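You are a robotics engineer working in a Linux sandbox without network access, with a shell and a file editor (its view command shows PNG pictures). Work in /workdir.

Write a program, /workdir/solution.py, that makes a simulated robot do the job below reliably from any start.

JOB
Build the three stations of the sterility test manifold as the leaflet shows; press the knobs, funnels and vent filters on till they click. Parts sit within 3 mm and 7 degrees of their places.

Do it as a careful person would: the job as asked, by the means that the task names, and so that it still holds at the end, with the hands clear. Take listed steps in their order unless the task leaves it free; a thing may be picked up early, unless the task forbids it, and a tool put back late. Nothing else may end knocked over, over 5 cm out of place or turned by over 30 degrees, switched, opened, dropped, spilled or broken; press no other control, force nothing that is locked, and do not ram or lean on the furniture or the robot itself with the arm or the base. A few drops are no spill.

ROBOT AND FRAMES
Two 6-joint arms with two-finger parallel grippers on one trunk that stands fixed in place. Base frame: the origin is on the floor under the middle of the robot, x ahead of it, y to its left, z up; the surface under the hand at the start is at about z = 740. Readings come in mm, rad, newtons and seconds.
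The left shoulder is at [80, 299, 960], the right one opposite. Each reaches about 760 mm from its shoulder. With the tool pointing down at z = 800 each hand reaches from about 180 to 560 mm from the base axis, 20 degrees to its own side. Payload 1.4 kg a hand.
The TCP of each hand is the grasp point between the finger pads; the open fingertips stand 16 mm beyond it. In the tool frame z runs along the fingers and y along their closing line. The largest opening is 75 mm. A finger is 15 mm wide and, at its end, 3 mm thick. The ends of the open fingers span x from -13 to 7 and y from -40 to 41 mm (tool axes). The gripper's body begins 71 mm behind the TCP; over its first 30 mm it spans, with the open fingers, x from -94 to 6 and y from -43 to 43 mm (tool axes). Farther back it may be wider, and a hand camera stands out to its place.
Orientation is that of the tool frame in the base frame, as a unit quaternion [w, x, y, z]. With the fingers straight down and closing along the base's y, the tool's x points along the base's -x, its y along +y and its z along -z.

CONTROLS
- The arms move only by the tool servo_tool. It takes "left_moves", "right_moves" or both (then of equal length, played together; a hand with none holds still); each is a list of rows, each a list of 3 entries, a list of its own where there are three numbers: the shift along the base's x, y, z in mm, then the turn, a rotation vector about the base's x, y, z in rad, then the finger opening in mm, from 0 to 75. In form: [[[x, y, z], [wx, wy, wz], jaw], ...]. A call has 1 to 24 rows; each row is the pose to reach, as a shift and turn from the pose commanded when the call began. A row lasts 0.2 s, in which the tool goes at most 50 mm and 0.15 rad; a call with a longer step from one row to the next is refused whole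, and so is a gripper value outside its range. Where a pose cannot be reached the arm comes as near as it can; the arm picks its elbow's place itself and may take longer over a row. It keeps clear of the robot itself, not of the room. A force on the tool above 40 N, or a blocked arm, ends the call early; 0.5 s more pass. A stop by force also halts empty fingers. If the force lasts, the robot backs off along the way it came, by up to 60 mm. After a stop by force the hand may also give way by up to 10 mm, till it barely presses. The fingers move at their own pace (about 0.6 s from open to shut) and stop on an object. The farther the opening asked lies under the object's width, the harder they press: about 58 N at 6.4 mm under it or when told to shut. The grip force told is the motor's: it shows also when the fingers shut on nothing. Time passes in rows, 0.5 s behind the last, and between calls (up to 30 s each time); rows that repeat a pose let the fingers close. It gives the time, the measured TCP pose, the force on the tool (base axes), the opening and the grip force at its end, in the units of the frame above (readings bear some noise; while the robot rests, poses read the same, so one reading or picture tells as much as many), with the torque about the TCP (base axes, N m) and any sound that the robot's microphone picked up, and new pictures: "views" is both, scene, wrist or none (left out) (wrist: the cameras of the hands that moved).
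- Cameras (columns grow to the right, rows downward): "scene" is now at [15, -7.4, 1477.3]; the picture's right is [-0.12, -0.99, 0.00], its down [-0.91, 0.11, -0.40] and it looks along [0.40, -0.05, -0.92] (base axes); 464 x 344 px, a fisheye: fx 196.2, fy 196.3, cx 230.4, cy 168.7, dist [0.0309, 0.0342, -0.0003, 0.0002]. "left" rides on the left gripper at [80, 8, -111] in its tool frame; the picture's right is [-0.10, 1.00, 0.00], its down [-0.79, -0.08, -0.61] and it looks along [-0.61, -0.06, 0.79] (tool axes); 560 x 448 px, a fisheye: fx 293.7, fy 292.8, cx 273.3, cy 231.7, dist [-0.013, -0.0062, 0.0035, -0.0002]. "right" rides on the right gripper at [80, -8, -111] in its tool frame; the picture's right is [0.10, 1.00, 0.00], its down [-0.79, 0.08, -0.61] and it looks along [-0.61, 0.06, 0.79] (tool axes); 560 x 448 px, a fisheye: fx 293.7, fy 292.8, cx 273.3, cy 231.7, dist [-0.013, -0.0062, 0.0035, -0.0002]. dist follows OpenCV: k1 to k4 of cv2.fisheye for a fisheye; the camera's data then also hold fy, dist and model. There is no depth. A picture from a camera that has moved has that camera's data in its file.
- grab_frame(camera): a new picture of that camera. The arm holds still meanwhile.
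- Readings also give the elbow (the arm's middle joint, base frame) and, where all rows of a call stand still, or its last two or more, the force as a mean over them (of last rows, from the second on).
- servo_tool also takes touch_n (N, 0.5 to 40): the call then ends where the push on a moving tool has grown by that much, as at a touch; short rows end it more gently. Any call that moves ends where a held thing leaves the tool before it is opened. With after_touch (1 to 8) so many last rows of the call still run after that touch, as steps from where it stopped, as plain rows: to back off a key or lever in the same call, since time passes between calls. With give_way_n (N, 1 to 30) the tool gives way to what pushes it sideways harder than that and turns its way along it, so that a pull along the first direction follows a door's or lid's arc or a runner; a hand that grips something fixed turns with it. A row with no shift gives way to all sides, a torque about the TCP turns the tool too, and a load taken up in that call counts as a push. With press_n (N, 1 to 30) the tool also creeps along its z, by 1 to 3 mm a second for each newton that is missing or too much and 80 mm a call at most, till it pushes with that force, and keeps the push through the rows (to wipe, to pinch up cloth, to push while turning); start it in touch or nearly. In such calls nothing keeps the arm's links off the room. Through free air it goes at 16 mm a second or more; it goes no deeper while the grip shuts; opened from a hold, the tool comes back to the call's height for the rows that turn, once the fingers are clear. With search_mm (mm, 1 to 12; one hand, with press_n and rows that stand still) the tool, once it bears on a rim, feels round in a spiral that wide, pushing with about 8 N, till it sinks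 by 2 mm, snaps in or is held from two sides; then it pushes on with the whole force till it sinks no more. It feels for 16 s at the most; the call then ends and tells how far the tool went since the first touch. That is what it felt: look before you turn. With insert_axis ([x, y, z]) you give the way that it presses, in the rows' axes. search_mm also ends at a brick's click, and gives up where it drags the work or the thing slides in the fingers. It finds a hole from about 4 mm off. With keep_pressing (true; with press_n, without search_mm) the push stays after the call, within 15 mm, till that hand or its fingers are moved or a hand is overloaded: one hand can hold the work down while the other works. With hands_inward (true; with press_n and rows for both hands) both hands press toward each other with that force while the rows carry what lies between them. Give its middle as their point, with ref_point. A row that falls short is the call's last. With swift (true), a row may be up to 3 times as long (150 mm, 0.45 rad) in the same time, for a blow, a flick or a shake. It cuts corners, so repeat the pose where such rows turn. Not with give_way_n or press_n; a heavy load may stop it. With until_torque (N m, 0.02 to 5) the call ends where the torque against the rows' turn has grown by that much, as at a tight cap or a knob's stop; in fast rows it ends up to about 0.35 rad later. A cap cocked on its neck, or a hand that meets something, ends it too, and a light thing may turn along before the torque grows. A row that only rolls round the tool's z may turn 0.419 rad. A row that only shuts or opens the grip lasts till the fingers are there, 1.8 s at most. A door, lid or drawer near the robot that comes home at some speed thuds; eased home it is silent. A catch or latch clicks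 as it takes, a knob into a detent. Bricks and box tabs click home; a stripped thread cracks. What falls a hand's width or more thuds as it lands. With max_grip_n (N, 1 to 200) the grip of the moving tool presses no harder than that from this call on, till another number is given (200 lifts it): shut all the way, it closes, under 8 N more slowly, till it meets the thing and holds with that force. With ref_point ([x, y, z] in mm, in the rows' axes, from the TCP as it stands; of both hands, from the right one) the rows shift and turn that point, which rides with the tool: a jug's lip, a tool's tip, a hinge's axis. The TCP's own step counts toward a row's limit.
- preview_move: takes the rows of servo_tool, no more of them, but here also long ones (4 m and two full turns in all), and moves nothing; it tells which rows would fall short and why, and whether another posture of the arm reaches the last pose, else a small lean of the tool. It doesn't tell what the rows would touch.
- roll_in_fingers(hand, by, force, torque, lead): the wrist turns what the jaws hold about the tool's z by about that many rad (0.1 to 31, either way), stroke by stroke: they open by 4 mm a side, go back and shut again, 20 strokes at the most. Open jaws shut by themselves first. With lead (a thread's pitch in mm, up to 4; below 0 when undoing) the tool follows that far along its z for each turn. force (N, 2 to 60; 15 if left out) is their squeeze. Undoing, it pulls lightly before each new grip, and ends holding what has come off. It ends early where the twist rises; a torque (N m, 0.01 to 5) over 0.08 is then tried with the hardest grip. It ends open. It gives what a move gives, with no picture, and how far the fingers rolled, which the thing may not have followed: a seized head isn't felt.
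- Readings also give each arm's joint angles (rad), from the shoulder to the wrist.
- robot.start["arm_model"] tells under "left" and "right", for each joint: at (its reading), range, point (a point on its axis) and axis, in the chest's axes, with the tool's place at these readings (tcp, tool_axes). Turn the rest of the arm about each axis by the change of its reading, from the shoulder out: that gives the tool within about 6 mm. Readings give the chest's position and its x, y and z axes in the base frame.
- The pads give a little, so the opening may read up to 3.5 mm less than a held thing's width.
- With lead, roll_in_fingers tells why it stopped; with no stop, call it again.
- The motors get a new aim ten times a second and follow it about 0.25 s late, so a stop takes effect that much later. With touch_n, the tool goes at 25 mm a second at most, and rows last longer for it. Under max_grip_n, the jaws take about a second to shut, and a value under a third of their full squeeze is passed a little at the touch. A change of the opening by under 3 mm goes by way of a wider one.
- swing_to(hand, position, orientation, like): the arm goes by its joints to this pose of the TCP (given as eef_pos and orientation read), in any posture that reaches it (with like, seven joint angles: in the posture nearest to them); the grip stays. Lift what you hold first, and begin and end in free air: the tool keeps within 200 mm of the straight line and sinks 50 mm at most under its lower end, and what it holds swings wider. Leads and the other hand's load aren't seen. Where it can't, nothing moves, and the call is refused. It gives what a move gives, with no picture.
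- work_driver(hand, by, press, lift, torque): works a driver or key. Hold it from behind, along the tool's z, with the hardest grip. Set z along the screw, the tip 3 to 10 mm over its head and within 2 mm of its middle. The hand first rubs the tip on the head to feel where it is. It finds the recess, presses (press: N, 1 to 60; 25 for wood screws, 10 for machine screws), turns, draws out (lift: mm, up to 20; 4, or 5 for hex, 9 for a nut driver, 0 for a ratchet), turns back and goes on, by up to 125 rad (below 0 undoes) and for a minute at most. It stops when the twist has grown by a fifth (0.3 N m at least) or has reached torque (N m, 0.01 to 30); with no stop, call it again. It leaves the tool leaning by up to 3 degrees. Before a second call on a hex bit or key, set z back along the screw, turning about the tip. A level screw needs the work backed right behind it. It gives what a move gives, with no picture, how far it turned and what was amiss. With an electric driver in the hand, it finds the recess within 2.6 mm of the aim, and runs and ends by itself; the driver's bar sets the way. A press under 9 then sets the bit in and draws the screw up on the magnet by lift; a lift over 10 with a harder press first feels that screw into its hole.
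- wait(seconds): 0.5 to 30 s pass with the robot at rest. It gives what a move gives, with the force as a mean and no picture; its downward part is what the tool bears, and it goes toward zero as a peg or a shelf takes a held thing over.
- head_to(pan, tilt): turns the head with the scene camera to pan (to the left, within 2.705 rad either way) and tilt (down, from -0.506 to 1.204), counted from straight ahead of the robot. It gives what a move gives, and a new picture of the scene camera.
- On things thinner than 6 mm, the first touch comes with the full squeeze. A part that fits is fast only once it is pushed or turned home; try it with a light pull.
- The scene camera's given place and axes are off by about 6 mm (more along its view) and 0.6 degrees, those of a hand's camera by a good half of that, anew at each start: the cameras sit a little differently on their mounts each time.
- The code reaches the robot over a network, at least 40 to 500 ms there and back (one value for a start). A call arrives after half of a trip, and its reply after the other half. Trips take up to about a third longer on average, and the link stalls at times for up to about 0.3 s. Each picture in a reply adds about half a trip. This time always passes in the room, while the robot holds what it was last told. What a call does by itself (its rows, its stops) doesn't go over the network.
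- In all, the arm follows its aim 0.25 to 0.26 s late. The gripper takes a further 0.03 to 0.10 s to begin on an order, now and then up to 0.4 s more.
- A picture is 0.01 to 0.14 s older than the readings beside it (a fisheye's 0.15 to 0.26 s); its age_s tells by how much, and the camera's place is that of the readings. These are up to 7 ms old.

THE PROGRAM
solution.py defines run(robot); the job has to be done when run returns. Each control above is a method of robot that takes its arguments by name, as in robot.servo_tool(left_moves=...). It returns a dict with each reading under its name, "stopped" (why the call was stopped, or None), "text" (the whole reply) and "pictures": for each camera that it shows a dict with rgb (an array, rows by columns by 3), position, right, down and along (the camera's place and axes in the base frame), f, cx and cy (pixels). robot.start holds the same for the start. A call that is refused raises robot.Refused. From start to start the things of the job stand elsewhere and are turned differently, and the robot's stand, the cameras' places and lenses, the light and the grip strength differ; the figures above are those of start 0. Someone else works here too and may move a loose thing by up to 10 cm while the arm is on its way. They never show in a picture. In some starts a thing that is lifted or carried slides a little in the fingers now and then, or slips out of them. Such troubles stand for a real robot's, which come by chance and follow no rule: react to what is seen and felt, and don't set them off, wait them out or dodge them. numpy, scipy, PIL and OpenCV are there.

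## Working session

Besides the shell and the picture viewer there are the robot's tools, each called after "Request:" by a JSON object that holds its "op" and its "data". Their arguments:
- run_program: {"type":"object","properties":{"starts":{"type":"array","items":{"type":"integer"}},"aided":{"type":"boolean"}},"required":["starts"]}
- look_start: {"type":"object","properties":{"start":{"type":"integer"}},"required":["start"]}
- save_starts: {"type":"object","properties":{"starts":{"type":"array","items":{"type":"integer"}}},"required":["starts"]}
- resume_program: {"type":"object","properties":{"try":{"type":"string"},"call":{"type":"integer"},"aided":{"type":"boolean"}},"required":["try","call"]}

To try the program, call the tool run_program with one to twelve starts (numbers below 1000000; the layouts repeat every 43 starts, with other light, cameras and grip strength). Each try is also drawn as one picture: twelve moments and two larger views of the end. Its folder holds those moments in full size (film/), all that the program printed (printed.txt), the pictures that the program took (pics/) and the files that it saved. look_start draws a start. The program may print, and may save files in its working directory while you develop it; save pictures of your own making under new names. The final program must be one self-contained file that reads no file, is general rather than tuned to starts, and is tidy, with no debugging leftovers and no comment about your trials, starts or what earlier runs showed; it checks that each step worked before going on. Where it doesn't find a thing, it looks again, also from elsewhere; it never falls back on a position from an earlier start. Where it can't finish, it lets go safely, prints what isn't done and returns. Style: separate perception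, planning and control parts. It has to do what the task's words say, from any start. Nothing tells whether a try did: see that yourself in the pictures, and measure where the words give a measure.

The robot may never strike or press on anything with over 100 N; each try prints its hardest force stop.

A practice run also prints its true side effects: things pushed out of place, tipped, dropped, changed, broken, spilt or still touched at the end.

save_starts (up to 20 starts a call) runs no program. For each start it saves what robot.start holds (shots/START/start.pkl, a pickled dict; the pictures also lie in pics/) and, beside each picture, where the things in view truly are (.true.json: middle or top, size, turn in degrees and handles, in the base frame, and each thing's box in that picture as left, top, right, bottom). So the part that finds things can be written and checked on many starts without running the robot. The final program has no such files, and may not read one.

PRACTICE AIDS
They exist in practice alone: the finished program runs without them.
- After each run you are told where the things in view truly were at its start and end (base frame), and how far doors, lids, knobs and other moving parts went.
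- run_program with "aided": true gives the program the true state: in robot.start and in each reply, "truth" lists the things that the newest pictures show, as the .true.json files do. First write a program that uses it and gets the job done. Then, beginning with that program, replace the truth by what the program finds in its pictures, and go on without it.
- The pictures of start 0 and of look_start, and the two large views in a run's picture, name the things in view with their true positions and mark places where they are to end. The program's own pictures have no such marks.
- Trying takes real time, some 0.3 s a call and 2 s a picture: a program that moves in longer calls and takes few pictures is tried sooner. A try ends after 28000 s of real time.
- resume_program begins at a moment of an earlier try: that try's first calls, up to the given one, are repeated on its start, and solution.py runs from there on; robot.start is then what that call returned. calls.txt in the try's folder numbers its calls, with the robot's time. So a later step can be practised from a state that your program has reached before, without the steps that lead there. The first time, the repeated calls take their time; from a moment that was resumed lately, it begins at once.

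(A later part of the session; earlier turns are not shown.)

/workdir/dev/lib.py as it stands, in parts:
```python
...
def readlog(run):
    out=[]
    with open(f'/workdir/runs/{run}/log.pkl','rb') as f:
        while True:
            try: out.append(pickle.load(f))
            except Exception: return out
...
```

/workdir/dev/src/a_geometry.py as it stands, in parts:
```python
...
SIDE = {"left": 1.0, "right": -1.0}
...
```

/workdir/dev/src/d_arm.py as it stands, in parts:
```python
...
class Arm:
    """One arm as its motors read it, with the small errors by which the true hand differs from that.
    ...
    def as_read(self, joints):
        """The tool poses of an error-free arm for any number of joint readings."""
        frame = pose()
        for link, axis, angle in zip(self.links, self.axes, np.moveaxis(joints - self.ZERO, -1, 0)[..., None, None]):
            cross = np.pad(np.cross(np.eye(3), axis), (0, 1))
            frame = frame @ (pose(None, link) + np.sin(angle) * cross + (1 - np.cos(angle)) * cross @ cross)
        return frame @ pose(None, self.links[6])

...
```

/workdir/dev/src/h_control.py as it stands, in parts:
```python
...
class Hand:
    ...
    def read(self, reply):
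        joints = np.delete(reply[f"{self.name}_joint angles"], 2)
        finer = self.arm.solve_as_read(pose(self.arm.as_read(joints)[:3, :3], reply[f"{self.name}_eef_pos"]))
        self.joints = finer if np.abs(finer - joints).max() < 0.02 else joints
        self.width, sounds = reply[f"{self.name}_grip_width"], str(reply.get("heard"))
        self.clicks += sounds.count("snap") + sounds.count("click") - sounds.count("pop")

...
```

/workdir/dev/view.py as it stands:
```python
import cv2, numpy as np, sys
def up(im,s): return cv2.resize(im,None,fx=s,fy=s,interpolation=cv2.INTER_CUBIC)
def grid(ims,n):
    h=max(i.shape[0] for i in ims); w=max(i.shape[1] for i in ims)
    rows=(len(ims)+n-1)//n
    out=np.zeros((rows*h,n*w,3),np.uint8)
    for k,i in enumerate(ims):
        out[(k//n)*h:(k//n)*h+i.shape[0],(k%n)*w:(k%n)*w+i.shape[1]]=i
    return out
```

```bash
cd /workdir/dev; cat > /tmp/x8.py <<'E'
exec(open('lib.py').read())
R=[]
for run in sorted(glob.glob('/workdir/runs/01[469]*')+glob.glob('/workdir/runs/02*')):
    run=os.path.basename(run);lost=set()
    for r in readlog(run):
        if r[0]=='call':
            d=r[4];n=r[1]
            for h in SIDE:
                if any(h in k and ('stopped' in k or 'out of' in k) for k in d): lost.add(h)
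        if r[0]=='move': m=r
        if r[0]=='moved': j=r[1];dd=d
        if r[0]=='view' and m[1] not in lost and m[1]==r[2]:
            h=m[1];A=Arm(h);R.append((m[4][-1][2],m[5]=='creep',(dd[h+'_eef_pos']-A.as_read(m[4][-1])[:3,3])[2],(j-m[4][-1])[2]*1000,(np.delete(dd[h+'_joint angles'],2)-j)[2]*1000,m[4][-1][1],m[4][-1][1:4].sum()))
R=np.array(R)
for c in (1,0):
  for lo,hi in ((0,.6),(.6,.7),(.7,.8),(.8,.9),(.9,1),(1,1.1),(1.1,1.2),(1.2,1.4),(1.4,1.7),(1.7,4)):
    k=(R[:,0]>lo)&(R[:,0]<=hi)&(R[:,1]==c)
    if k.any(): print(c,lo,hi,k.sum(),'z',np.percentile(R[k,2],[0,10,50,90,100]),'dq3 sd',R[k,3].std().round(1),'raw-fine sd',R[k,4].std().round(1))
E
python3 - < /tmp/x8.py
```

```text
1 0 0.6 6 z [-4.57 -2.18  1.98  2.74  2.97] dq3 sd 16.4 raw-fine sd 3.9
1 0.6 0.7 13 z [-6.76 -6.52 -0.36  4.19  4.64] dq3 sd 17.9 raw-fine sd 6.0
1 0.7 0.8 18 z [-5.51 -2.82 -0.02  3.24  4.42] dq3 sd 15.4 raw-fine sd 4.1
1 0.8 0.9 33 z [-4.19 -2.79  0.54  4.06  4.62] dq3 sd 11.6 raw-fine sd 3.4
1 0.9 1 78 z [-6.88 -3.77  1.31  4.14  5.42] dq3 sd 11.2 raw-fine sd 3.5
1 1 1.1 115 z [-5.58 -2.45  0.86  3.72  5.5 ] dq3 sd 9.3 raw-fine sd 2.8
1 1.1 1.2 113 z [-7.01 -2.72  1.59  4.   12.39] dq3 sd 8.9 raw-fine sd 2.8
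1 1.2 1.4 186 z [-4.11 -0.97  2.32  3.7  11.8 ] dq3 sd 7.4 raw-fine sd 2.5
1 1.4 1.7 185 z [-2.56  0.31  2.26  3.17  4.74] dq3 sd 5.5 raw-fine sd 2.0
1 1.7 4 135 z [-0.69  0.78  2.    3.02  4.08] dq3 sd 4.9 raw-fine sd 1.8
0 0 0.6 58 z [-8.53 -3.08  1.66  4.3   7.82] dq3 sd 30.5 raw-fine sd 7.0
0 0.6 0.7 55 z [-10.33  -3.52   1.5    5.62  10.4 ] dq3 sd 21.1 raw-fine sd 6.1
0 0.7 0.8 92 z [-8.63 -4.1   1.31  5.26  6.46] dq3 sd 17.2 raw-fine sd 4.4
0 0.8 0.9 110 z [-8.48 -5.64  1.3   5.33  7.19] dq3 sd 13.2 raw-fine sd 3.7
0 0.9 1 182 z [-7.66 -6.06  0.67  4.11  6.47] dq3 sd 11.8 raw-fine sd 3.3
0 1 1.1 183 z [-7.38 -5.87  0.48  4.56 11.39] dq3 sd 10.6 raw-fine sd 3.1
0 1.1 1.2 232 z [-7.5  -5.81  0.4   3.66  7.16] dq3 sd 8.1 raw-fine sd 2.5
0 1.2 1.4 379 z [-7.85 -5.35  0.64  3.33  5.65] dq3 sd 7.5 raw-fine sd 2.3
0 1.4 1.7 540 z [-8.16 -4.75 -1.    3.36  6.36] dq3 sd 6.6 raw-fine sd 2.0
0 1.7 4 731 z [-6.   -2.27  1.35  3.12  5.13] dq3 sd 5.3 raw-fine sd 1.6
```

```bash
cd /workdir/dev && ls && wc src/*.py && cat src/a_geometry.py src/b_shapes.py src/c_view.py src/d_arm.py
```

```text
__pycache__
arm1.py
arm2.py
ba0.py
ba1.pkl
ba1.py
ba2.py
ba3.pkl
ba3.py
ba4.pkl
ba4.py
ba5.py
ba6.pkl
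ba6.py
build.py
c1.py
c10.py
c2.py
c3.py
c4.py
c5.py
c6.py
c7.py
c8.py
c9.py
cam0.py
ctl0.py
d0.py
d1.py
d2.py
d3.py
d4.py
d5.py
d6.py
d7.py
devba.py
devkit.py
ed.py
exp1.py
exp2.py
f0.py
f1.py
f2.py
g0.py
g1.py
g2.py
g3.py
g4.py
gba.pkl
gba.py
k0.py
k1.py
k2.py
k3.py
k4.py
kin.py
lay.py
lib.py
m1.py
m2.py
p0.py
p1.py
p2.py
pba.py
probe.txt
q.py
q10.py
q2.py
q3.py
q4.py
q5.py
q6.py
q7.py
q8.py
q9.py
r1.py
r2.py
r3.py
r4.py
r5.py
r6.py
r7.py
s0.py
s1.py
s2.py
s3.py
sh.py
smoke.py
src
st.py
t0.py
t1.py
view.py
w.sh
   89   324  2588 src/a_geometry.py
  228  1545 11676 src/b_shapes.py
  262  1628 14181 src/c_view.py
  112   770  6032 src/d_arm.py
  172  1311  9878 src/e_detect.py
  165  1098  9574 src/f_world.py
  252  1906 14083 src/g_plan.py
  143   815  7323 src/h_control.py
  303  1637 15667 src/i_job.py
 1726 11034 91002 total
"""Builds the three stations of the sterility test manifold.

The leaflet's order is kept: knobs, filter bases, membranes, funnels, lids, vent filters.
Perception fits the known outlines of the parts to the hand cameras' pictures, planning chooses
reachable and collision-free hand poses, and control carries them out and checks each step.
Lengths are in mm and angles in rad; poses are 4 x 4 matrices.
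"""
import itertools
from contextlib import suppress
from dataclasses import dataclass

import cv2
import numpy as np

# ======================================================================================
# Geometry
# ======================================================================================

AHEAD, UP = np.array([1.0, 0.0, 0.0]), np.array([0.0, 0.0, 1.0])
DEG = np.pi / 180
TABLE = 740.0
SIDE = {"left": 1.0, "right": -1.0}


def norm(v):
    return np.linalg.norm(v, axis=-1)


def unit(v):
    v = np.asarray(v, float)
    return v / (norm(v)[..., None] + 1e-12)


def rot(vector):
    return cv2.Rodrigues(np.array(vector, float))[0]


def rotvec(matrix):
    return cv2.Rodrigues(np.array(matrix, float))[0].ravel()


def angle_between(a, b):
    return float(np.arctan2(norm(np.cross(a, b)), np.dot(a, b)))


def turn_onto(a, b):
    """The least rotation that takes direction a to direction b."""
    axis = np.cross(a, b)
    if norm(axis) < 1e-9:
        axis = np.cross(a, [0.6, 0.8, 0.1])
    return rot(unit(axis) * angle_between(a, b))


def pose(rotation=None, position=(0, 0, 0)):
    matrix = np.eye(4)
    if rotation is not None:
        matrix[:3, :3] = rotation
    matrix[:3, 3] = position
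    return matrix


def inv(matrix):
    return pose(matrix[:3, :3].T, -matrix[:3, :3].T @ matrix[:3, 3])


def apply(matrix, points):
    return np.asarray(points, float) @ matrix[:3, :3].T + matrix[:3, 3]


def shifted(matrix, shift):
    return pose(matrix[:3, :3], matrix[:3, 3] + shift)


def turned(matrix, rotation, about):
    return pose(rotation @ matrix[:3, :3], about + rotation @ (matrix[:3, 3] - about))


def nudged(matrix, twist):
    """The pose shifted by twist[:3] and turned about its own origin by twist[3:]."""
    return pose(rot(twist[3:]) @ matrix[:3, :3], matrix[:3, 3] + twist[:3])


def filled_in(way, step):
    """Waypoints with more between them, so that no coordinate changes by more than a step."""
    return np.vstack([np.linspace(a, b, int(np.abs(b - a).max() / step) + 2) for a, b in zip(way, way[1:])])


def twist_between(start, end):
    return np.r_[end[:3, 3] - start[:3, 3], rotvec(end[:3, :3] @ start[:3, :3].T)]
# ======================================================================================
# Perception: shapes
# ======================================================================================


class Shape:
    """The edges that a thing shows and the solids that hide edges, in the thing's own frame.

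    rings: (x, y, z, radius) circles; tubes: (x, y, z0, z1, outer, inner) upright solids whose
    flanks are edges too; lines: pairs of points; hulls: convex solids as rows (normal, offset).
    """

    def __init__(self, rings=(), tubes=(), lines=(), hulls=(), spacing=2.0):
        self.rings, self.lines = np.array(rings, float).reshape(-1, 4), lines
        self.tubes = np.array(tubes, float).reshape(-1, 6)
        self.hulls = [np.array(hull, float) for hull in hulls]
        points, tangents = [np.zeros((0, 3))], [np.zeros((0, 3))]
        for x, y, z, radius in rings:
            a = np.linspace(0, 2 * np.pi, max(14, int(2 * np.pi * radius / spacing)), endpoint=False)
            points.append(np.c_[x + radius * np.cos(a), y + radius * np.sin(a), z + 0 * a])
            tangents.append(np.c_[-np.sin(a), np.cos(a), 0 * a])
        for start, end in np.array(lines, float).reshape(-1, 2, 3):
            count = max(2, int(norm(end - start) / spacing / 1.5))
            points.append(start + (np.arange(count)[:, None] + 0.5) / count * (end - start))
            tangents.append(np.tile(unit(end - start), (count, 1)))
        self.points, self.tangents = np.vstack(points), np.vstack(tangents)
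        self.flanks = np.array([(x, y, z, outer, side) for x, y, z0, z1, outer, _ in self.tubes
                                for z in np.arange(z0 + 1.5, z1 - 1, spacing * 0.75)
                                for side in (-1, 1)]).reshape(-1, 5)

    def edges(self, eye):
        """Points and tangents of all edges for an eye at this place, hidden ones included."""
        centre, radius, side = self.flanks[:, :3], self.flanks[:, 3], self.flanks[:, 4]
        to_eye = eye[:2] - centre[:, :2]
        a = np.arctan2(to_eye[:, 1], to_eye[:, 0]) + side * np.arccos(np.minimum(1, radius / (norm(to_eye) + 1e-9)))
        flank = centre + radius[:, None] * np.c_[np.cos(a), np.sin(a), 0 * a]
        return np.vstack([self.points, flank]), np.vstack([self.tangents, np.tile(UP, (len(flank), 1))])

    def hides(self, eye, points, margin):
        """Which points the solids, grown by the margin, hide from the eye."""
        ray = points - eye
        ray = np.where(np.abs(ray) < 1e-9, 1e-9, ray)
        hidden = np.zeros(len(points), bool)
        if len(self.tubes):
            x, y, z0, z1, outer, inner = self.tubes.T[:, :, None]
            ta, tb = (z0 - margin - eye[2]) / ray[:, 2], (z1 + margin - eye[2]) / ray[:, 2]
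            t0, t1 = np.maximum(np.minimum(ta, tb), 0), np.minimum(np.maximum(ta, tb), 1)
            a = ray[:, 0] ** 2 + ray[:, 1] ** 2
            b = (eye[0] - x) * ray[:, 0] + (eye[1] - y) * ray[:, 1]
            c = (eye[0] - x) ** 2 + (eye[1] - y) ** 2
            first, nearest, last = (a * t * t + 2 * b * t + c for t in (t0, np.clip(-b / a, t0, t1), t1))
            in_wall = (inner == 0) | (np.maximum(first, last) > np.maximum(inner - margin, 0) ** 2)
            hidden |= ((t0 < t1) & (nearest < (outer + margin) ** 2) & in_wall).any(0)
        for hull in self.hulls:
            rate = hull[:, :3] @ ray.T
            t = (hull[:, 3] + margin - hull[:, :3] @ eye)[:, None] / np.where(np.abs(rate) < 1e-9, 1e-9, rate)
            hidden |= np.where(rate < 0, t, 0).max(0).clip(0) < np.where(rate >= 0, t, 1).min(0).clip(None, 1)
        return hidden

    def distance(self, points):
        """Distance of points from the solids, with bores counted as filled."""
        nearest = np.full(points.shape[:-1], np.inf)
        for x, y, z0, z1, outer, _ in self.tubes:
            out = np.hypot(points[..., 0] - x, points[..., 1] - y) - outer
            over = np.abs(points[..., 2] - (z0 + z1) / 2) - (z1 - z0) / 2
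            nearest = np.minimum(nearest, np.where((out > 0) & (over > 0), np.hypot(out, over), np.maximum(out, over)))
        for hull in self.hulls:
            nearest = np.minimum(nearest, (points @ hull[:, :3].T - hull[:, 3]).max(-1))
        return nearest


@dataclass(eq=False)
class Body:
    """A shape at a pose."""
    shape: Shape
    pose: np.ndarray

    @property
    def place(self):
        return self.pose[:3, 3]

    @property
    def axis(self):
        return self.pose[:3, 2]

    def hides(self, eye, points, margin):
        back = inv(self.pose)
        return self.shape.hides(apply(back, eye), apply(back, points), margin)

    def distance(self, points):
        return self.shape.distance(apply(inv(self.pose), points))


def box_hull(low, high):
    return np.c_[np.vstack([-np.eye(3), np.eye(3)]), np.r_[-np.array(low, float), high]]


def lathe(rings, tubes, spacing):
    return Shape([(0, 0, *ring) for ring in rings], [(0, 0, *tube) for tube in tubes], spacing=spacing)


@dataclass(eq=False)
class Kind:
    """A sort of part. Its frame has the origin in the middle of its lower end and z along its axis."""
    name: str
    shape: Shape
    radius: float   # of the band that the fingers hold
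    middle: float   # height of the middle of that band
    hold: float     # height at which fingers from above pinch it
    seat: tuple     # y and z of its origin in the manifold's frame once it is mounted
    depth: float    # how far it enters its seat
    clicks: bool
    rests: tuple    # tilts in degrees at which it can lie on a level surface
    share: float    # least share of its band that shows its colour


class Part(Body):
    """One of the parts to be mounted; one in its seat also knows its station."""

    def __init__(self, kind, at, station=None):
        super().__init__(kind.shape, at)
        self.kind, self.station = kind, station

    @property
    def centre(self):
        return self.place + self.kind.middle * self.axis

    @property
    def tilt(self):
        return angle_between(self.axis, UP)


KNOB = Kind("valve knob", lathe(
    [(31.2, 10.2), (28.9, 12.05), (15.9, 12.05), (15.9, 5.7), (0, 5.3)],
    [(0, 15.9, 5.7, 0), (15.9, 28.9, 12.05, 0), (28.9, 31.2, 10.2, 0)], 1.2),
    radius=12.05, middle=22.5, hold=25.5, seat=(-47.25, 30.5), depth=15.0, clicks=True,
    rests=(0, 67, 90, 180), share=0.6)
BASE = Kind("filter base", lathe(
    [(36.4, 23.7), (36.4, 20.5), (32, 20.5), (28.4, 23.7), (28.4, 27.45), (20.8, 27.45), (0, 7.4)],
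    [(0, 20.8, 7.75, 0), (20.8, 28.4, 27.45, 0), (28.4, 32, 23.7, 0), (32, 36.4, 23.7, 20.5)], 2.5),
    radius=27.45, middle=24.5, hold=22.5, seat=(10.7, 32.0), depth=20.0, clicks=False,
    rests=(0, 45, 180), share=0.7)
MEMBRANE = Kind("membrane disc", lathe(
    [(13.8, 17.25), (12.2, 19.35), (0, 19.35)],
    [(0, 12.2, 19.35, 0), (12.2, 13.8, 17.25, 0)], 1.5),
    radius=19.5, middle=7.0, hold=13.0, seat=(10.7, 64.5), depth=4.0, clicks=False,
    rests=(0, 90, 180), share=0.25)
FUNNEL = Kind("filter funnel", lathe(
    [(67.5, 27.8), (67.5, 24.75), (9.6, 27.8), (0.7, 27.6), (0.7, 24.75)],
    [(0.7, 9.6, 27.6, 24.75), (9.6, 67.5, 27.8, 24.75)], 2.0),
    radius=27.4, middle=34.0, hold=46.0, seat=(10.7, 60.7), depth=8.0, clicks=True,
    rests=(0, 90, 180), share=0.7)
LID = Kind("funnel lid", lathe(
    [(0, 23.5), (7.8, 27.35), (15.6, 27.35), (16.8, 6.35), (25, 6.35), (25, 2.85)],
    [(0, 7.8, 23.5, 0), (7.8, 15.6, 27.35, 0), (16.8, 25, 6.35, 2.85)], 1.5),
    radius=27.35, middle=11.7, hold=15.5, seat=(10.7, 121.7), depth=7.0, clicks=False,
    rests=(0, 90, 156), share=0.7)
VENT = Kind("vent filter", lathe(
    [(0, 2.4), (9.4, 13.85), (16.4, 13.85), (17.4, 10.85), (17.4, 3.2), (24, 3.2)],
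    [(0, 9.4, 2.6, 0), (9.4, 16.4, 13.85, 0), (17.4, 24, 3.2, 0)], 1.2),
    radius=13.9, middle=12.9, hold=11.5, seat=(10.7, 138.0), depth=8.5, clicks=True,
    rests=(0, 36, 144, 180), share=0.4)
KINDS = (KNOB, BASE, MEMBRANE, FUNNEL, LID, VENT)
SITS_ON = {MEMBRANE: BASE, FUNNEL: BASE, LID: FUNNEL, VENT: LID}
STATIONS = (-85.0, 0.0, 85.0)


def rectangle(left, right, front, back, height, corner=0.0):
    return ([((x, front + corner, height), (x, back - corner, height)) for x in (left, right)]
            + [((left + corner, y, height), (right - corner, y, height)) for y in (front, back)])


def sockets(places, floor, top, radius, bore):
    """The rings and the tubes of upright sockets."""
    return ([(*place, *ring) for place in places for ring in ((top, radius), (top, bore), (floor, radius))],
            [(*place, floor, top, radius, bore) for place in places])


def manifold_shape():
    for_bases = sockets([(x, BASE.seat[0]) for x in STATIONS], 28.5, 51.6, 14.9, 8.4)
    for_knobs = sockets([(x, KNOB.seat[0]) for x in STATIONS], 28.5, 45.6, 11.4, 6.15)
    lines = rectangle(-123.6, 123.6, -64.85, 42.3, 0) + rectangle(-123.6, 123.6, -64.85, 42.3, 27.1)
    hulls = [box_hull((-123.6, -64.85, 0), (123.6, 42.3, 27.1)), box_hull((97, 42.3, 8), (111, 68, 20))]
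    return Shape(for_bases[0] + for_knobs[0], for_bases[1] + for_knobs[1], lines, hulls, 2.5)


def assembly_shape(mounted):
    """The manifold and the parts mounted on it as one shape."""
    rings, tubes = [MANIFOLD.rings], [MANIFOLD.tubes]
    for kind, station in mounted:
        rings.append(kind.shape.rings + (station, *kind.seat, 0))
        tubes.append(kind.shape.tubes + (station, *kind.seat, kind.seat[1], 0, 0))
    return Shape(np.vstack(rings), np.vstack(tubes), MANIFOLD.lines, MANIFOLD.hulls, 2.5)


def board_shape(*rows):
    """A board with rows of three holders, each row given as x, top, radius and bore."""
    rings, tubes = zip(*(sockets([(x, y) for y in STATIONS], 6, *sizes) for x, *sizes in rows))
    lines = rectangle(-125.1, 125.1, -120.1, 120.1, 6, 12) + rectangle(-125.1, 125.1, -120.1, 120.1, 0, 12)
    return Shape(sum(rings, []), sum(tubes, []), lines, [box_hull((-125.1, -120.1, 0), (125.1, 120.1, 6))], 3.5)


def leaflet_shape():
    leaning, hull = rot([0, 30 * DEG, 0]), box_hull((-2.5, -210, 0), (200, 210, 305))
    hull[:, :3] = hull[:, :3] @ leaning.T
    corners = np.array([(-2.5, -210, 4.3), (-2.5, 210, 4.3), (-2.5, 210, 305), (-2.5, -210, 305)]) @ leaning.T
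    return Shape(lines=list(zip(corners, np.roll(corners, 1, 0))), hulls=[hull], spacing=5)


MANIFOLD, LEAFLET = manifold_shape(), leaflet_shape()
BEAM = Shape(hulls=[box_hull((-400, -455, 795), (158, 455, 856))])  # that bears the robot's arms
BOARDS = {"left": board_shape((-74.9, 21.5, 9.8, 6.4), (85.2, 26.3, 11.8, 8.4)), "right": board_shape((-75, 15, 6.15, 3))}


def gripper_shapes(side, opening):
    """The edges of the fingers, and the solids of the gripper, in the tool frame."""
    lines, hulls = [], [box_hull((-94, -50, -200), (8, 50, -63))]
    for finger in (-1, 1):
        mirror, shift = np.array([1, finger * side, 1]), np.array([0, opening / 2, 0])
        heel = -71.2 if finger > 0 else -64.05
        edges = [((6.34, 3.56, 7.4), (6.34, 7.09, -12.6)), ((6.34, 7.09, -12.6), (6.34, 23, -50.9)),
                 ((-13.58, 0, 5.4), (-43.64, 0, -40.6)), ((6.34, 23, heel), (-25, 23, heel))]
        lines += list((np.array(edges + 3 * [((5.91, 0, 14.3), (5.91, 2.5, 14.3))]) + shift) * mirror)
        for outer, low, high in (((0, 0.985, 0.174, 4.8), -12.6, 14.3), ((0, 0.924, 0.384, 1.7), heel, -12.6)):
            faces = np.array([outer, (0, 1, 0, 23), (0, -1, 0, 0), (1, 0, 0, 6.34), (-0.837, 0, 0.547, 14.3),
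< truncated lines 420-521 >
...1], normals[..., 0]) / np.pi * self.BINS).astype(np.int32) % self.BINS
        column = (pixels[..., 0] + 0.5).astype(np.int32).clip(0, maps.shape[2] - 1)
        row = (pixels[..., 1] + 0.5).astype(np.int32).clip(0, maps.shape[1] - 1)
        return maps.ravel()[(bins * maps.shape[1] + row) * maps.shape[2] + column]

    def edge_peaks(self, pixels, normals, reach, keep=4):
        """Offsets along each normal of the strongest edges that cross it, and how sure each is."""
        steps = np.arange(-reach - 1.5, reach + 1.6, 0.5)
        line = pixels[:, None] + steps[None, :, None] * normals[:, None]
        along = (normals[:, ::-1] * [1, -1])[:, None]
        before, middle, after = (self.sample(self.tones, line + side * along) for side in (-1.3, 0, 1.3))
        profile = (before + middle + after) / 3
        slope = norm(profile[:, 2:] - profile[:, :-2])
        slope = cv2.blur(slope, (3, 1))
        sideways = norm(after - before)[:, 2:-2] / 2.6
        left, top, right = slope[:, :-2], slope[:, 1:-1], slope[:, 2:]
        strength = np.where((top > left) & (top >= right) & (sideways < 0.7 * top), top, 0)
        place = steps[2:-2] + 0.25 * (right - left) / np.maximum(2 * top - left - right, 1e-6)
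        best = np.argsort(-strength, axis=1)[:, :keep]
        strength = np.maximum(np.take_along_axis(strength, best, 1) - 1.2, 0)
        return np.take_along_axis(place, best, 1).clip(-reach - 2, reach + 2), strength / (strength + 3.0)


class Outline:
    """The edge points of a body that a view should show."""

    def __init__(self, view, body, others=()):
        self.view, self.body = view, body
        eye = apply(inv(body.pose), view.eye)
        local, tangents = body.shape.edges(eye)
        points = apply(body.pose, local)
        pixels = view.project(points)
        along = view.project(points + 0.2 * tangents @ body.pose[:3, :3].T) - pixels
        index = np.flatnonzero(view.covers(pixels) & (norm(along) * norm(points - view.eye) > 0.06 * view.focal[0]))
        index = index[~body.shape.hides(eye, local[index], -0.15)]
        for other in others:
            if other is not body and len(index):
                index = index[~other.hides(view.eye, points[index], -0.2)]
        for screen in view.screens:
            index = index[~screen.hides(np.zeros(3), apply(inv(view.pose), points[index]), 0.3)]
        self.index, self.local, self.pixels = index, local[index], pixels[index]
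        self.normals = unit(along[index])[:, ::-1] * [-1, 1]

    def __len__(self):
        return len(self.index)

    def find_edges(self, reach):
        self.peaks, self.sureness = self.view.edge_peaks(self.pixels, self.normals, reach)

    def misses(self, blur):
        """For each point: how far the matching edge lies along its normal, and the match's weight."""
        moved = ((self.view.project(apply(self.body.pose, self.local)) - self.pixels) * self.normals).sum(1)
        gaps = self.peaks - moved[:, None]
        weights = self.sureness * np.exp(-0.5 * (gaps / blur) ** 2)
        total = weights.sum(1)
        return (weights * gaps).sum(1) / (total + 1e-9), total / (total + 0.25)

    def slopes(self, about):
        """Pixels that each point moves along its normal for a twist of the body about a point."""
        points = apply(self.body.pose, self.local)
        moved = self.view.project(points + 0.01 * np.eye(3)[:, None]) - self.view.project(points)
        rate = (moved * self.normals).sum(2).T / 0.01
        return np.c_[rate, np.cross(points - about, rate)]


def spread(shift, turn):
    """Covariance of a twist from the standard deviations of its shift and its turn."""
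    return np.diag(np.r_[np.broadcast_to(shift, 3), np.broadcast_to(turn, 3)] ** 2.0)


def wobble(shift, tilt, part):
    """Covariance of the pose of a round part that may have shifted, and tilted about its centre."""
    covariance, lever = spread(shift, 0), np.eye(6)
    covariance[3:, 3:] = tilt ** 2 * (np.eye(3) - np.outer(part.axis, part.axis))
    lever[:3, 3:] = np.cross(np.eye(3), part.place - part.centre).T
    return lever @ covariance @ lever.T


class Fit:
    """Moves one view or one body until the outlines of the bodies lie on the edges of the views."""

    PIXEL_NOISE = 1.6

    def __init__(self, free, covariance, views, bodies, others=()):
        self.free, self.views, self.bodies, self.others = free, views, bodies, (*bodies, *others)
        self.prior, self.prior_covariance = free.pose.copy(), covariance + spread(1e-3, 1e-5)
        self.covariance, self.score, self.count = self.prior_covariance, 0.0, 0
        self.sign = -1 if isinstance(free, View) else 1

    def outlines(self):
        found = [Outline(view, body, dict.fromkeys(self.others)) for view in self.views for body in self.bodies]
        return [outline for outline in found if len(outline)]

    def surprise(self):
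        """Squared standard deviations between the pose and where it was expected."""
        twist = twist_between(self.prior, self.free.pose)
        return float(twist @ np.linalg.solve(self.prior_covariance, twist))

    def refine(self, blurs=(2.0, 1.2, 0.8)):
        stiffness = np.linalg.inv(self.prior_covariance)
        self.score, self.count, outlines = 0.0, 0, []
        for blur in blurs:
            outlines = self.outlines()
            for outline in outlines:
                outline.find_edges(np.ceil(3 * blur))
            slopes = [self.sign * outline.slopes(self.free.pose[:3, 3]) for outline in outlines]
            for _ in range(4):
                normal, pull = stiffness.copy(), stiffness @ twist_between(self.free.pose, self.prior)
                for outline, slope in zip(outlines, slopes):
                    miss, weight = outline.misses(blur)
                    weighted = slope.T * (weight / (self.PIXEL_NOISE * max(blur, 1)) ** 2)
                    normal, pull = normal + weighted @ slope, pull + weighted @ miss
                self.covariance = np.linalg.inv(normal)
                self.free.pose = nudged(self.free.pose, 1.3 * self.covariance @ pull)
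        if outlines:
            weights = np.concatenate([outline.misses(0.7)[1] for outline in outlines])
            self.score, self.count = float(weights.mean()), len(weights)
        return self

    def guesses(self, keep):
        """The most promising distinct poses among many drawn from the prior."""
        view = self.views[0]
        outlines = [outline for outline in self.outlines() if outline.view is view]
        if not outlines:
            return []
        every = sum(map(len, outlines)) // 130 + 1
        points = np.vstack([apply(outline.body.pose, outline.local) for outline in outlines])[::every]
        normals = np.vstack([outline.normals for outline in outlines])[::every]
        pixels, root = view.project(points), np.linalg.cholesky(self.prior_covariance)
        flow = np.array([view.project(points + self.sign * 0.01 * (mode[:3] + np.cross(mode[3:], points - self.prior[:3, 3])))
                         - pixels for mode in root.T]).reshape(6, -1) / 0.01
        sizes = np.linalg.svd(flow, compute_uv=False) / np.sqrt(len(points))
        if sizes[0] < 1.2:
            return []
        flow, pixels, dice = flow.astype(np.float32), pixels.astype(np.float32), np.random.default_rng(0)

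        def best_of(draws, width, count):
            marks = np.concatenate([
                view.ridge_values(pixels + (part.astype(np.float32) @ flow).reshape(len(part), -1, 2), normals, width).mean(1)
                for part in np.array_split(draws, len(draws) // 2000 + 1)]) - 0.001 * (draws ** 2).sum(1)
            draws, chosen = draws[np.argsort(-marks)[:3000]], []
            while len(draws) and len(chosen) < count:
                chosen.append(draws[0])
                draws = draws[norm((draws - draws[0]) @ scale) > 3]
            return np.array(chosen)

        scale = np.linalg.cholesky(flow.astype(float) @ flow.T / len(points) + 1e-3 * np.eye(6))
        jitter = np.linalg.cholesky(np.linalg.inv(scale @ scale.T / 1.5 ** 2 + 4 * np.eye(6)))
        draws = 1.2 * dice.standard_normal((int(np.clip(12 * np.prod(1 + sizes / 1.5), 500, 60000)), 6))
        draws = best_of(draws, 2, 30)
        for width, count in ((2, 15), (1, keep)):
            draws = np.repeat(draws, 120, axis=0)
            draws = best_of(draws + dice.standard_normal(draws.shape) @ jitter.T, width, count)
        return [nudged(self.prior, root @ draw) for draw in draws]

    def search(self, keep=3):
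        """Refines from the prior and from the best guesses, and keeps the best result."""
        results = []
        for guess in [self.prior, *self.guesses(keep)]:
            self.free.pose = guess
            self.refine()
            results.append((self.score * min(1, self.count / 30) - 0.002 * self.surprise(), self.free.pose))
        self.free.pose = max(results, key=lambda result: result[0])[1]
        return self.refine((0.8,))
# ======================================================================================
# Planning: the arms' kinematics
# ======================================================================================

DOWN = np.diag([-1.0, 1.0, -1.0])


def facing(heading, lean):
    """The tool's orientation with the fingers leaning from straight down toward a heading."""
    return rot(heading * UP) @ rot([0, -lean, 0]) @ DOWN


class Arm:
    """One arm as its motors read it, with the small errors by which the true hand differs from that.

    There is an error twist before each joint, one of the tool, and a last one for the play of the moment.
    """

    LINKS = np.array([(60, 300, 960), (20, 0, 0), (0, 0, 264), (-60, 0, 245), (0, 0, 74), (0, 0, 0),
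                      (44, 0, 166.3), (0, 0, 0)])
    LOW = np.array([-2.58, -1.536, 0.45, -1.536, 0.035, -2.059])
    HIGH = np.array([2.58, 2.059, 3.054, 1.536, 3.107, 2.059])
    ZERO = np.array([0, 0, 0, 0, np.pi / 2, 0])
    ERROR_SIZES = np.array([(6.5, 6.5, 6.5, 0.45, 0.45, 0.3), (0.5, 0.5, 0.5, 0.15, 0.5, 0.15),
                            (0.5, 0.5, 1.5, 0.15, 0.35, 0.15), (0.5, 0.5, 1.5, 0.15, 2.6, 0.15),
                            (0.5, 0.5, 1.3, 1.3, 0.15, 0.15), (0.5, 0.5, 0.5, 0.15, 0.15, 1.9),
                            (1.0, 1.0, 1.0, 0.25, 0.25, 0.25), (0.9, 0.9, 0.9, 0.15, 0.15, 0.15)]
                           ) * [1, 1, 1, DEG, DEG, DEG]

    def __init__(self, name):
        self.name, self.side = name, SIDE[name]
        side = self.side
        self.links = self.LINKS * [1, side, 1]
        self.axes = np.array([(0, 0, -side), (0, 1, 0), (0, 1, 0), (0, 1, 0), (-side, 0, 0), (0, 0, -side)])
        self.errors = np.zeros((8, 6))
        along = unit([-0.609, -0.06 * side, 0.791])
        down = unit(np.cross(along, [-0.098 * side, 0.995, 0]))
        self.camera = pose(np.c_[np.cross(down, along), down, along], [80.4, 8.2 * side, -111.1])

    def frames(self, joints):
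        """The frames in which the six joints turn, and the tool frame."""
        frame, found = pose(), []
        turns = np.vstack([self.axes * (joints - self.ZERO)[:, None], np.zeros((2, 3))])
        for link, error, turn in zip(self.links, self.errors, turns):
            found.append(frame @ pose(rot(error[3:]), link + error[:3]))
            frame = found[-1] @ pose(rot(turn))
        return found

    def as_read(self, joints):
        """The tool poses of an error-free arm for any number of joint readings."""
        frame = pose()
        for link, axis, angle in zip(self.links, self.axes, np.moveaxis(joints - self.ZERO, -1, 0)[..., None, None]):
            cross = np.pad(np.cross(np.eye(3), axis), (0, 1))
            frame = frame @ (pose(None, link) + np.sin(angle) * cross + (1 - np.cos(angle)) * cross @ cross)
        return frame @ pose(None, self.links[6])

    def tool(self, joints):
        return self.frames(joints)[-1]

    def error_slopes(self, joints, point):
        """The twist of the hand about a point for a change of each error."""
        columns = []
        for frame in self.frames(joints):
            axes = frame[:3, :3].T
            columns += [np.c_[axes, 0 * axes], np.c_[np.cross(axes, point - frame[:3, 3]), axes]]
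        return np.vstack(columns).T

    def jacobian(self, joints, point):
        return np.einsum("ijk,jk->ij", self.error_slopes(joints, point).reshape(6, 8, 6)[:, :6, 3:], self.axes)

    def solve_as_read(self, poses):
        """The joint angles of an error-free arm for any number of tool poses."""
        x, z = poses[..., :3, 0], poses[..., :3, 2]
        wrist = poses[..., :3, 3] - 44 * x - 166.3 * z - self.links[0]
        out = unit(wrist * [1, 1, 0])
        across = np.cross(UP, out)
        pitch = np.arctan2((z * out).sum(-1), z[..., 2]) % (2 * np.pi)
        swing = np.arcsin((z * across).sum(-1).clip(-1, 1))
        far, high = norm(wrist[..., :2]) - 74 * np.sin(pitch) - 20, wrist[..., 2] - 74 * np.cos(pitch)
        upper, fore = 264.0, np.hypot(245, 60)
        bend = np.arccos(((far ** 2 + high ** 2 - upper ** 2 - fore ** 2) / (2 * upper * fore)).clip(-1, 1))
        shoulder = np.arctan2(far, high) - np.arctan2(fore * np.sin(bend), upper + fore * np.cos(bend))
        elbow = bend + np.arctan2(60, 245)
        roll = np.arctan2((x * across).sum(-1), (poses[..., :3, 1] * across).sum(-1))
        return np.stack([-self.side * np.arctan2(out[..., 1], out[..., 0]), shoulder, elbow, pitch - shoulder - elbow,
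                         np.pi / 2 + self.side * swing, -self.side * roll], -1)

    def solve_roughly(self, poses):
        """The joint readings for any number of true tool poses, allowing for the largest errors only."""
        foot = pose(None, self.links[0]) @ inv(self.frames(self.ZERO)[0])
        return self.solve_as_read(foot @ poses) - np.r_[0, (self.errors[1:6, 3:] * self.axes[1:]).sum(1)]

    def solve(self, goal):
        """The joint readings that bring the true tool to a pose, or as near as the joints allow."""
        joints, weights = self.within_limits(self.solve_roughly(goal)), np.repeat([1, 150], 3)
        for _ in range(3):
            now = self.tool(joints)
            joints = self.advance(joints, self.jacobian(joints, now[:3, 3]) * weights[:, None], twist_between(now, goal) * weights)
        return joints

    def advance(self, joints, slopes, change):
        """The joints after a step that makes a change; the others make up for one that meets its limit."""
        wanted = joints + np.linalg.lstsq(slopes, change, rcond=None)[0]
        allowed = self.within_limits(wanted.clip(joints - 0.2, joints + 0.2))
        rest = np.linalg.lstsq(slopes * (allowed == wanted), change - slopes @ (allowed - joints), rcond=None)[0]
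        return self.within_limits(allowed + rest.clip(-0.2, 0.2))

    def within_limits(self, joints):
        return np.clip(joints, self.LOW + 0.005, self.HIGH - 0.005)

    def leeway(self, joints):
        return np.minimum(joints - self.LOW, self.HIGH - joints).min(-1)
```

```bash
cd /workdir/dev && sed -n 205,230p src/b_shapes.py; sed -n 1,100p src/c_view.py
```

```text
    hull[:, :3] = hull[:, :3] @ leaning.T
    corners = np.array([(-2.5, -210, 4.3), (-2.5, 210, 4.3), (-2.5, 210, 305), (-2.5, -210, 305)]) @ leaning.T
    return Shape(lines=list(zip(corners, np.roll(corners, 1, 0))), hulls=[hull], spacing=5)


MANIFOLD, LEAFLET = manifold_shape(), leaflet_shape()
BEAM = Shape(hulls=[box_hull((-400, -455, 795), (158, 455, 856))])  # that bears the robot's arms
BOARDS = {"left": board_shape((-74.9, 21.5, 9.8, 6.4), (85.2, 26.3, 11.8, 8.4)), "right": board_shape((-75, 15, 6.15, 3))}


def gripper_shapes(side, opening):
    """The edges of the fingers, and the solids of the gripper, in the tool frame."""
    lines, hulls = [], [box_hull((-94, -50, -200), (8, 50, -63))]
    for finger in (-1, 1):
        mirror, shift = np.array([1, finger * side, 1]), np.array([0, opening / 2, 0])
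        heel = -71.2 if finger > 0 else -64.05
        edges = [((6.34, 3.56, 7.4), (6.34, 7.09, -12.6)), ((6.34, 7.09, -12.6), (6.34, 23, -50.9)),
                 ((-13.58, 0, 5.4), (-43.64, 0, -40.6)), ((6.34, 23, heel), (-25, 23, heel))]
        lines += list((np.array(edges + 3 * [((5.91, 0, 14.3), (5.91, 2.5, 14.3))]) + shift) * mirror)
        for outer, low, high in (((0, 0.985, 0.174, 4.8), -12.6, 14.3), ((0, 0.924, 0.384, 1.7), heel, -12.6)):
            faces = np.array([outer, (0, 1, 0, 23), (0, -1, 0, 0), (1, 0, 0, 6.34), (-0.837, 0, 0.547, 14.3),
                              (0, 0, -1, -low), (0, 0, 1, high)])
            hulls.append(np.c_[faces[:, :3] * mirror, faces[:, 3] + faces[:, :3] @ shift])
    return Shape(lines=lines, spacing=1.0), Shape(hulls=hulls)
# ======================================================================================
# Perception: pictures and outline fitting
# ======================================================================================


class View:
    """A fisheye picture with the pose of its camera."""

    BINS = 8

    def __init__(self, picture):
        self.rgb = np.ascontiguousarray(picture["rgb"], dtype=np.uint8)
        self.focal = np.array([picture["f"], picture["fy"]], float)
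        self.centre = np.array([picture["cx"], picture["cy"]], float)
        self.dist = np.array(picture["dist"], float)
        u, _, vt = np.linalg.svd(np.c_[picture["right"], picture["down"], picture["along"]])
        self.pose = pose(u @ vt, picture["position"])
        self.arm, self.joints, self.tints, self.screens = None, None, None, []
        red, green, blue = cv2.split(255 * (self.rgb.astype(np.float32) / 255) ** 0.7)
        self.tones = cv2.merge([cv2.GaussianBlur(0.3 * red + 0.59 * green + 0.11 * blue, (0, 0), 0.6),
                                cv2.GaussianBlur(0.6 * (red - green), (0, 0), 0.9),
                                cv2.GaussianBlur(0.6 * blue - 0.3 * (red + green), (0, 0), 0.9)])
        self._ridges = {}

    @property
    def eye(self):
        return self.pose[:3, 3]

    def project(self, points):
        local = (points - self.eye) @ self.pose[:3, :3]
        off = np.hypot(local[..., 0], local[..., 1]) + 1e-9
        angle = np.arctan2(off, local[..., 2])
        a2, k = np.minimum(angle * angle, 2.0), self.dist
        bent = angle * (1 + a2 * (k[0] + a2 * (k[1] + a2 * (k[2] + a2 * k[3]))))
        return self.centre + self.focal * local[..., :2] * (bent / off)[..., None]

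    def rays(self, pixels):
        flat = (np.asarray(pixels, float) - self.centre) / self.focal
        bent = norm(flat) + 1e-9
        angle, k = bent, self.dist
        for _ in range(8):
            a2 = np.minimum(angle * angle, 2.0)
            angle = bent / (1 + a2 * (k[0] + a2 * (k[1] + a2 * (k[2] + a2 * k[3]))))
        local = np.concatenate([flat * (np.sin(angle) / bent)[..., None], np.cos(angle)[..., None]], -1)
        return local @ self.pose[:3, :3].T

    def on_level(self, pixels, height):
        ray = self.rays(pixels)
        return self.eye + ray * ((height - self.eye[2]) / np.minimum(ray[..., 2], -1e-3))[..., None]

    def covers(self, pixels, border=4):
        rows, columns = self.rgb.shape[:2]
        inside = (pixels >= border).all(-1) & (pixels < np.array([columns, rows]) - 1 - border).all(-1)
        return inside & (norm(pixels - [columns / 2, rows / 2]) < 0.53 * columns - border)

    def sees(self, points, bodies=(), margin=0.0):
        """Which points are in the picture and not behind the robot, what it holds, or the bodies."""
        seen = self.covers(self.project(points))
        for screen in self.screens:
            seen &= ~screen.hides(np.zeros(3), apply(inv(self.pose), points), 0.3)
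        for body in bodies:
            seen &= ~body.hides(self.eye, points, margin)
        return seen

    def sample(self, image, pixels):
        pixels = np.asarray(pixels, np.float32)
        if not pixels.size:
            return np.zeros(pixels.shape[:-1] + image.shape[2:], image.dtype)
        grid = pixels.reshape(-1, pixels.shape[-2], 2)
        values = cv2.remap(image, grid, None, cv2.INTER_LINEAR, borderMode=cv2.BORDER_REPLICATE)
        return values.reshape(pixels.shape[:-1] + image.shape[2:])

    def hues(self):
        """Logarithms of red, green and blue over those of the picture's common grey."""
        rgb = cv2.GaussianBlur(self.rgb.astype(np.float32), (0, 0), 1) + 4
        few = rgb[::6, ::6].reshape(-1, 3)
        greys = few[(few.min(1) > 0.75 * few.max(1)) & (few[:, 1] > np.percentile(few[:, 1], 45))]
        return cv2.split(np.log(rgb / np.median(greys if len(greys) else few, axis=0)))

    def ridges(self, width):
        """For each edge direction, a map of how much a pixel looks like lying near such an edge."""
        if width not in self._ridges:
            dx, dy = (cv2.Sobel(self.tones, -1, *order, scale=0.125) for order in ((1, 0), (0, 1)))
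            xx, yy, xy = (cv2.GaussianBlur((a * b).sum(2), (0, 0), 0.7) for a, b in ((dx, dx), (dy, dy), (dx, dy)))
            strength = np.sqrt(np.hypot(xx - yy, 2 * xy))
            strength = np.maximum(strength - 0.7 * cv2.GaussianBlur(strength, (0, 0), 2.0) - 0.3, 0)
            strength, facing = strength / (strength + 1.5), np.arctan2(2 * xy, xx - yy)
            maps = []
            for k in range(self.BINS):
                along = strength * np.maximum(np.cos(facing - np.float32(2 * np.pi * k / self.BINS)), 0) ** 3
                along = cv2.dilate(along, cv2.getStructuringElement(cv2.MORPH_ELLIPSE, (2 * width + 1,) * 2))
                along = cv2.GaussianBlur(along, (0, 0), 0.4 + 0.5 * width)
                maps.append(along - 0.7 * cv2.blur(along, (8 * width + 9,) * 2))
            self._ridges[width] = np.pad(np.array(maps)[:, 2:-2, 2:-2], ((0, 0), (2, 2), (2, 2)))
        return self._ridges[width]

    def ridge_values(self, pixels, normals, width):
        maps = self.ridges(width)
        bins = np.round(np.arctan2(normals[..., 1], normals[..., 0]) / np.pi * self.BINS).astype(np.int32) % self.BINS
        column = (pixels[..., 0] + 0.5).astype(np.int32).clip(0, maps.shape[2] - 1)
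```

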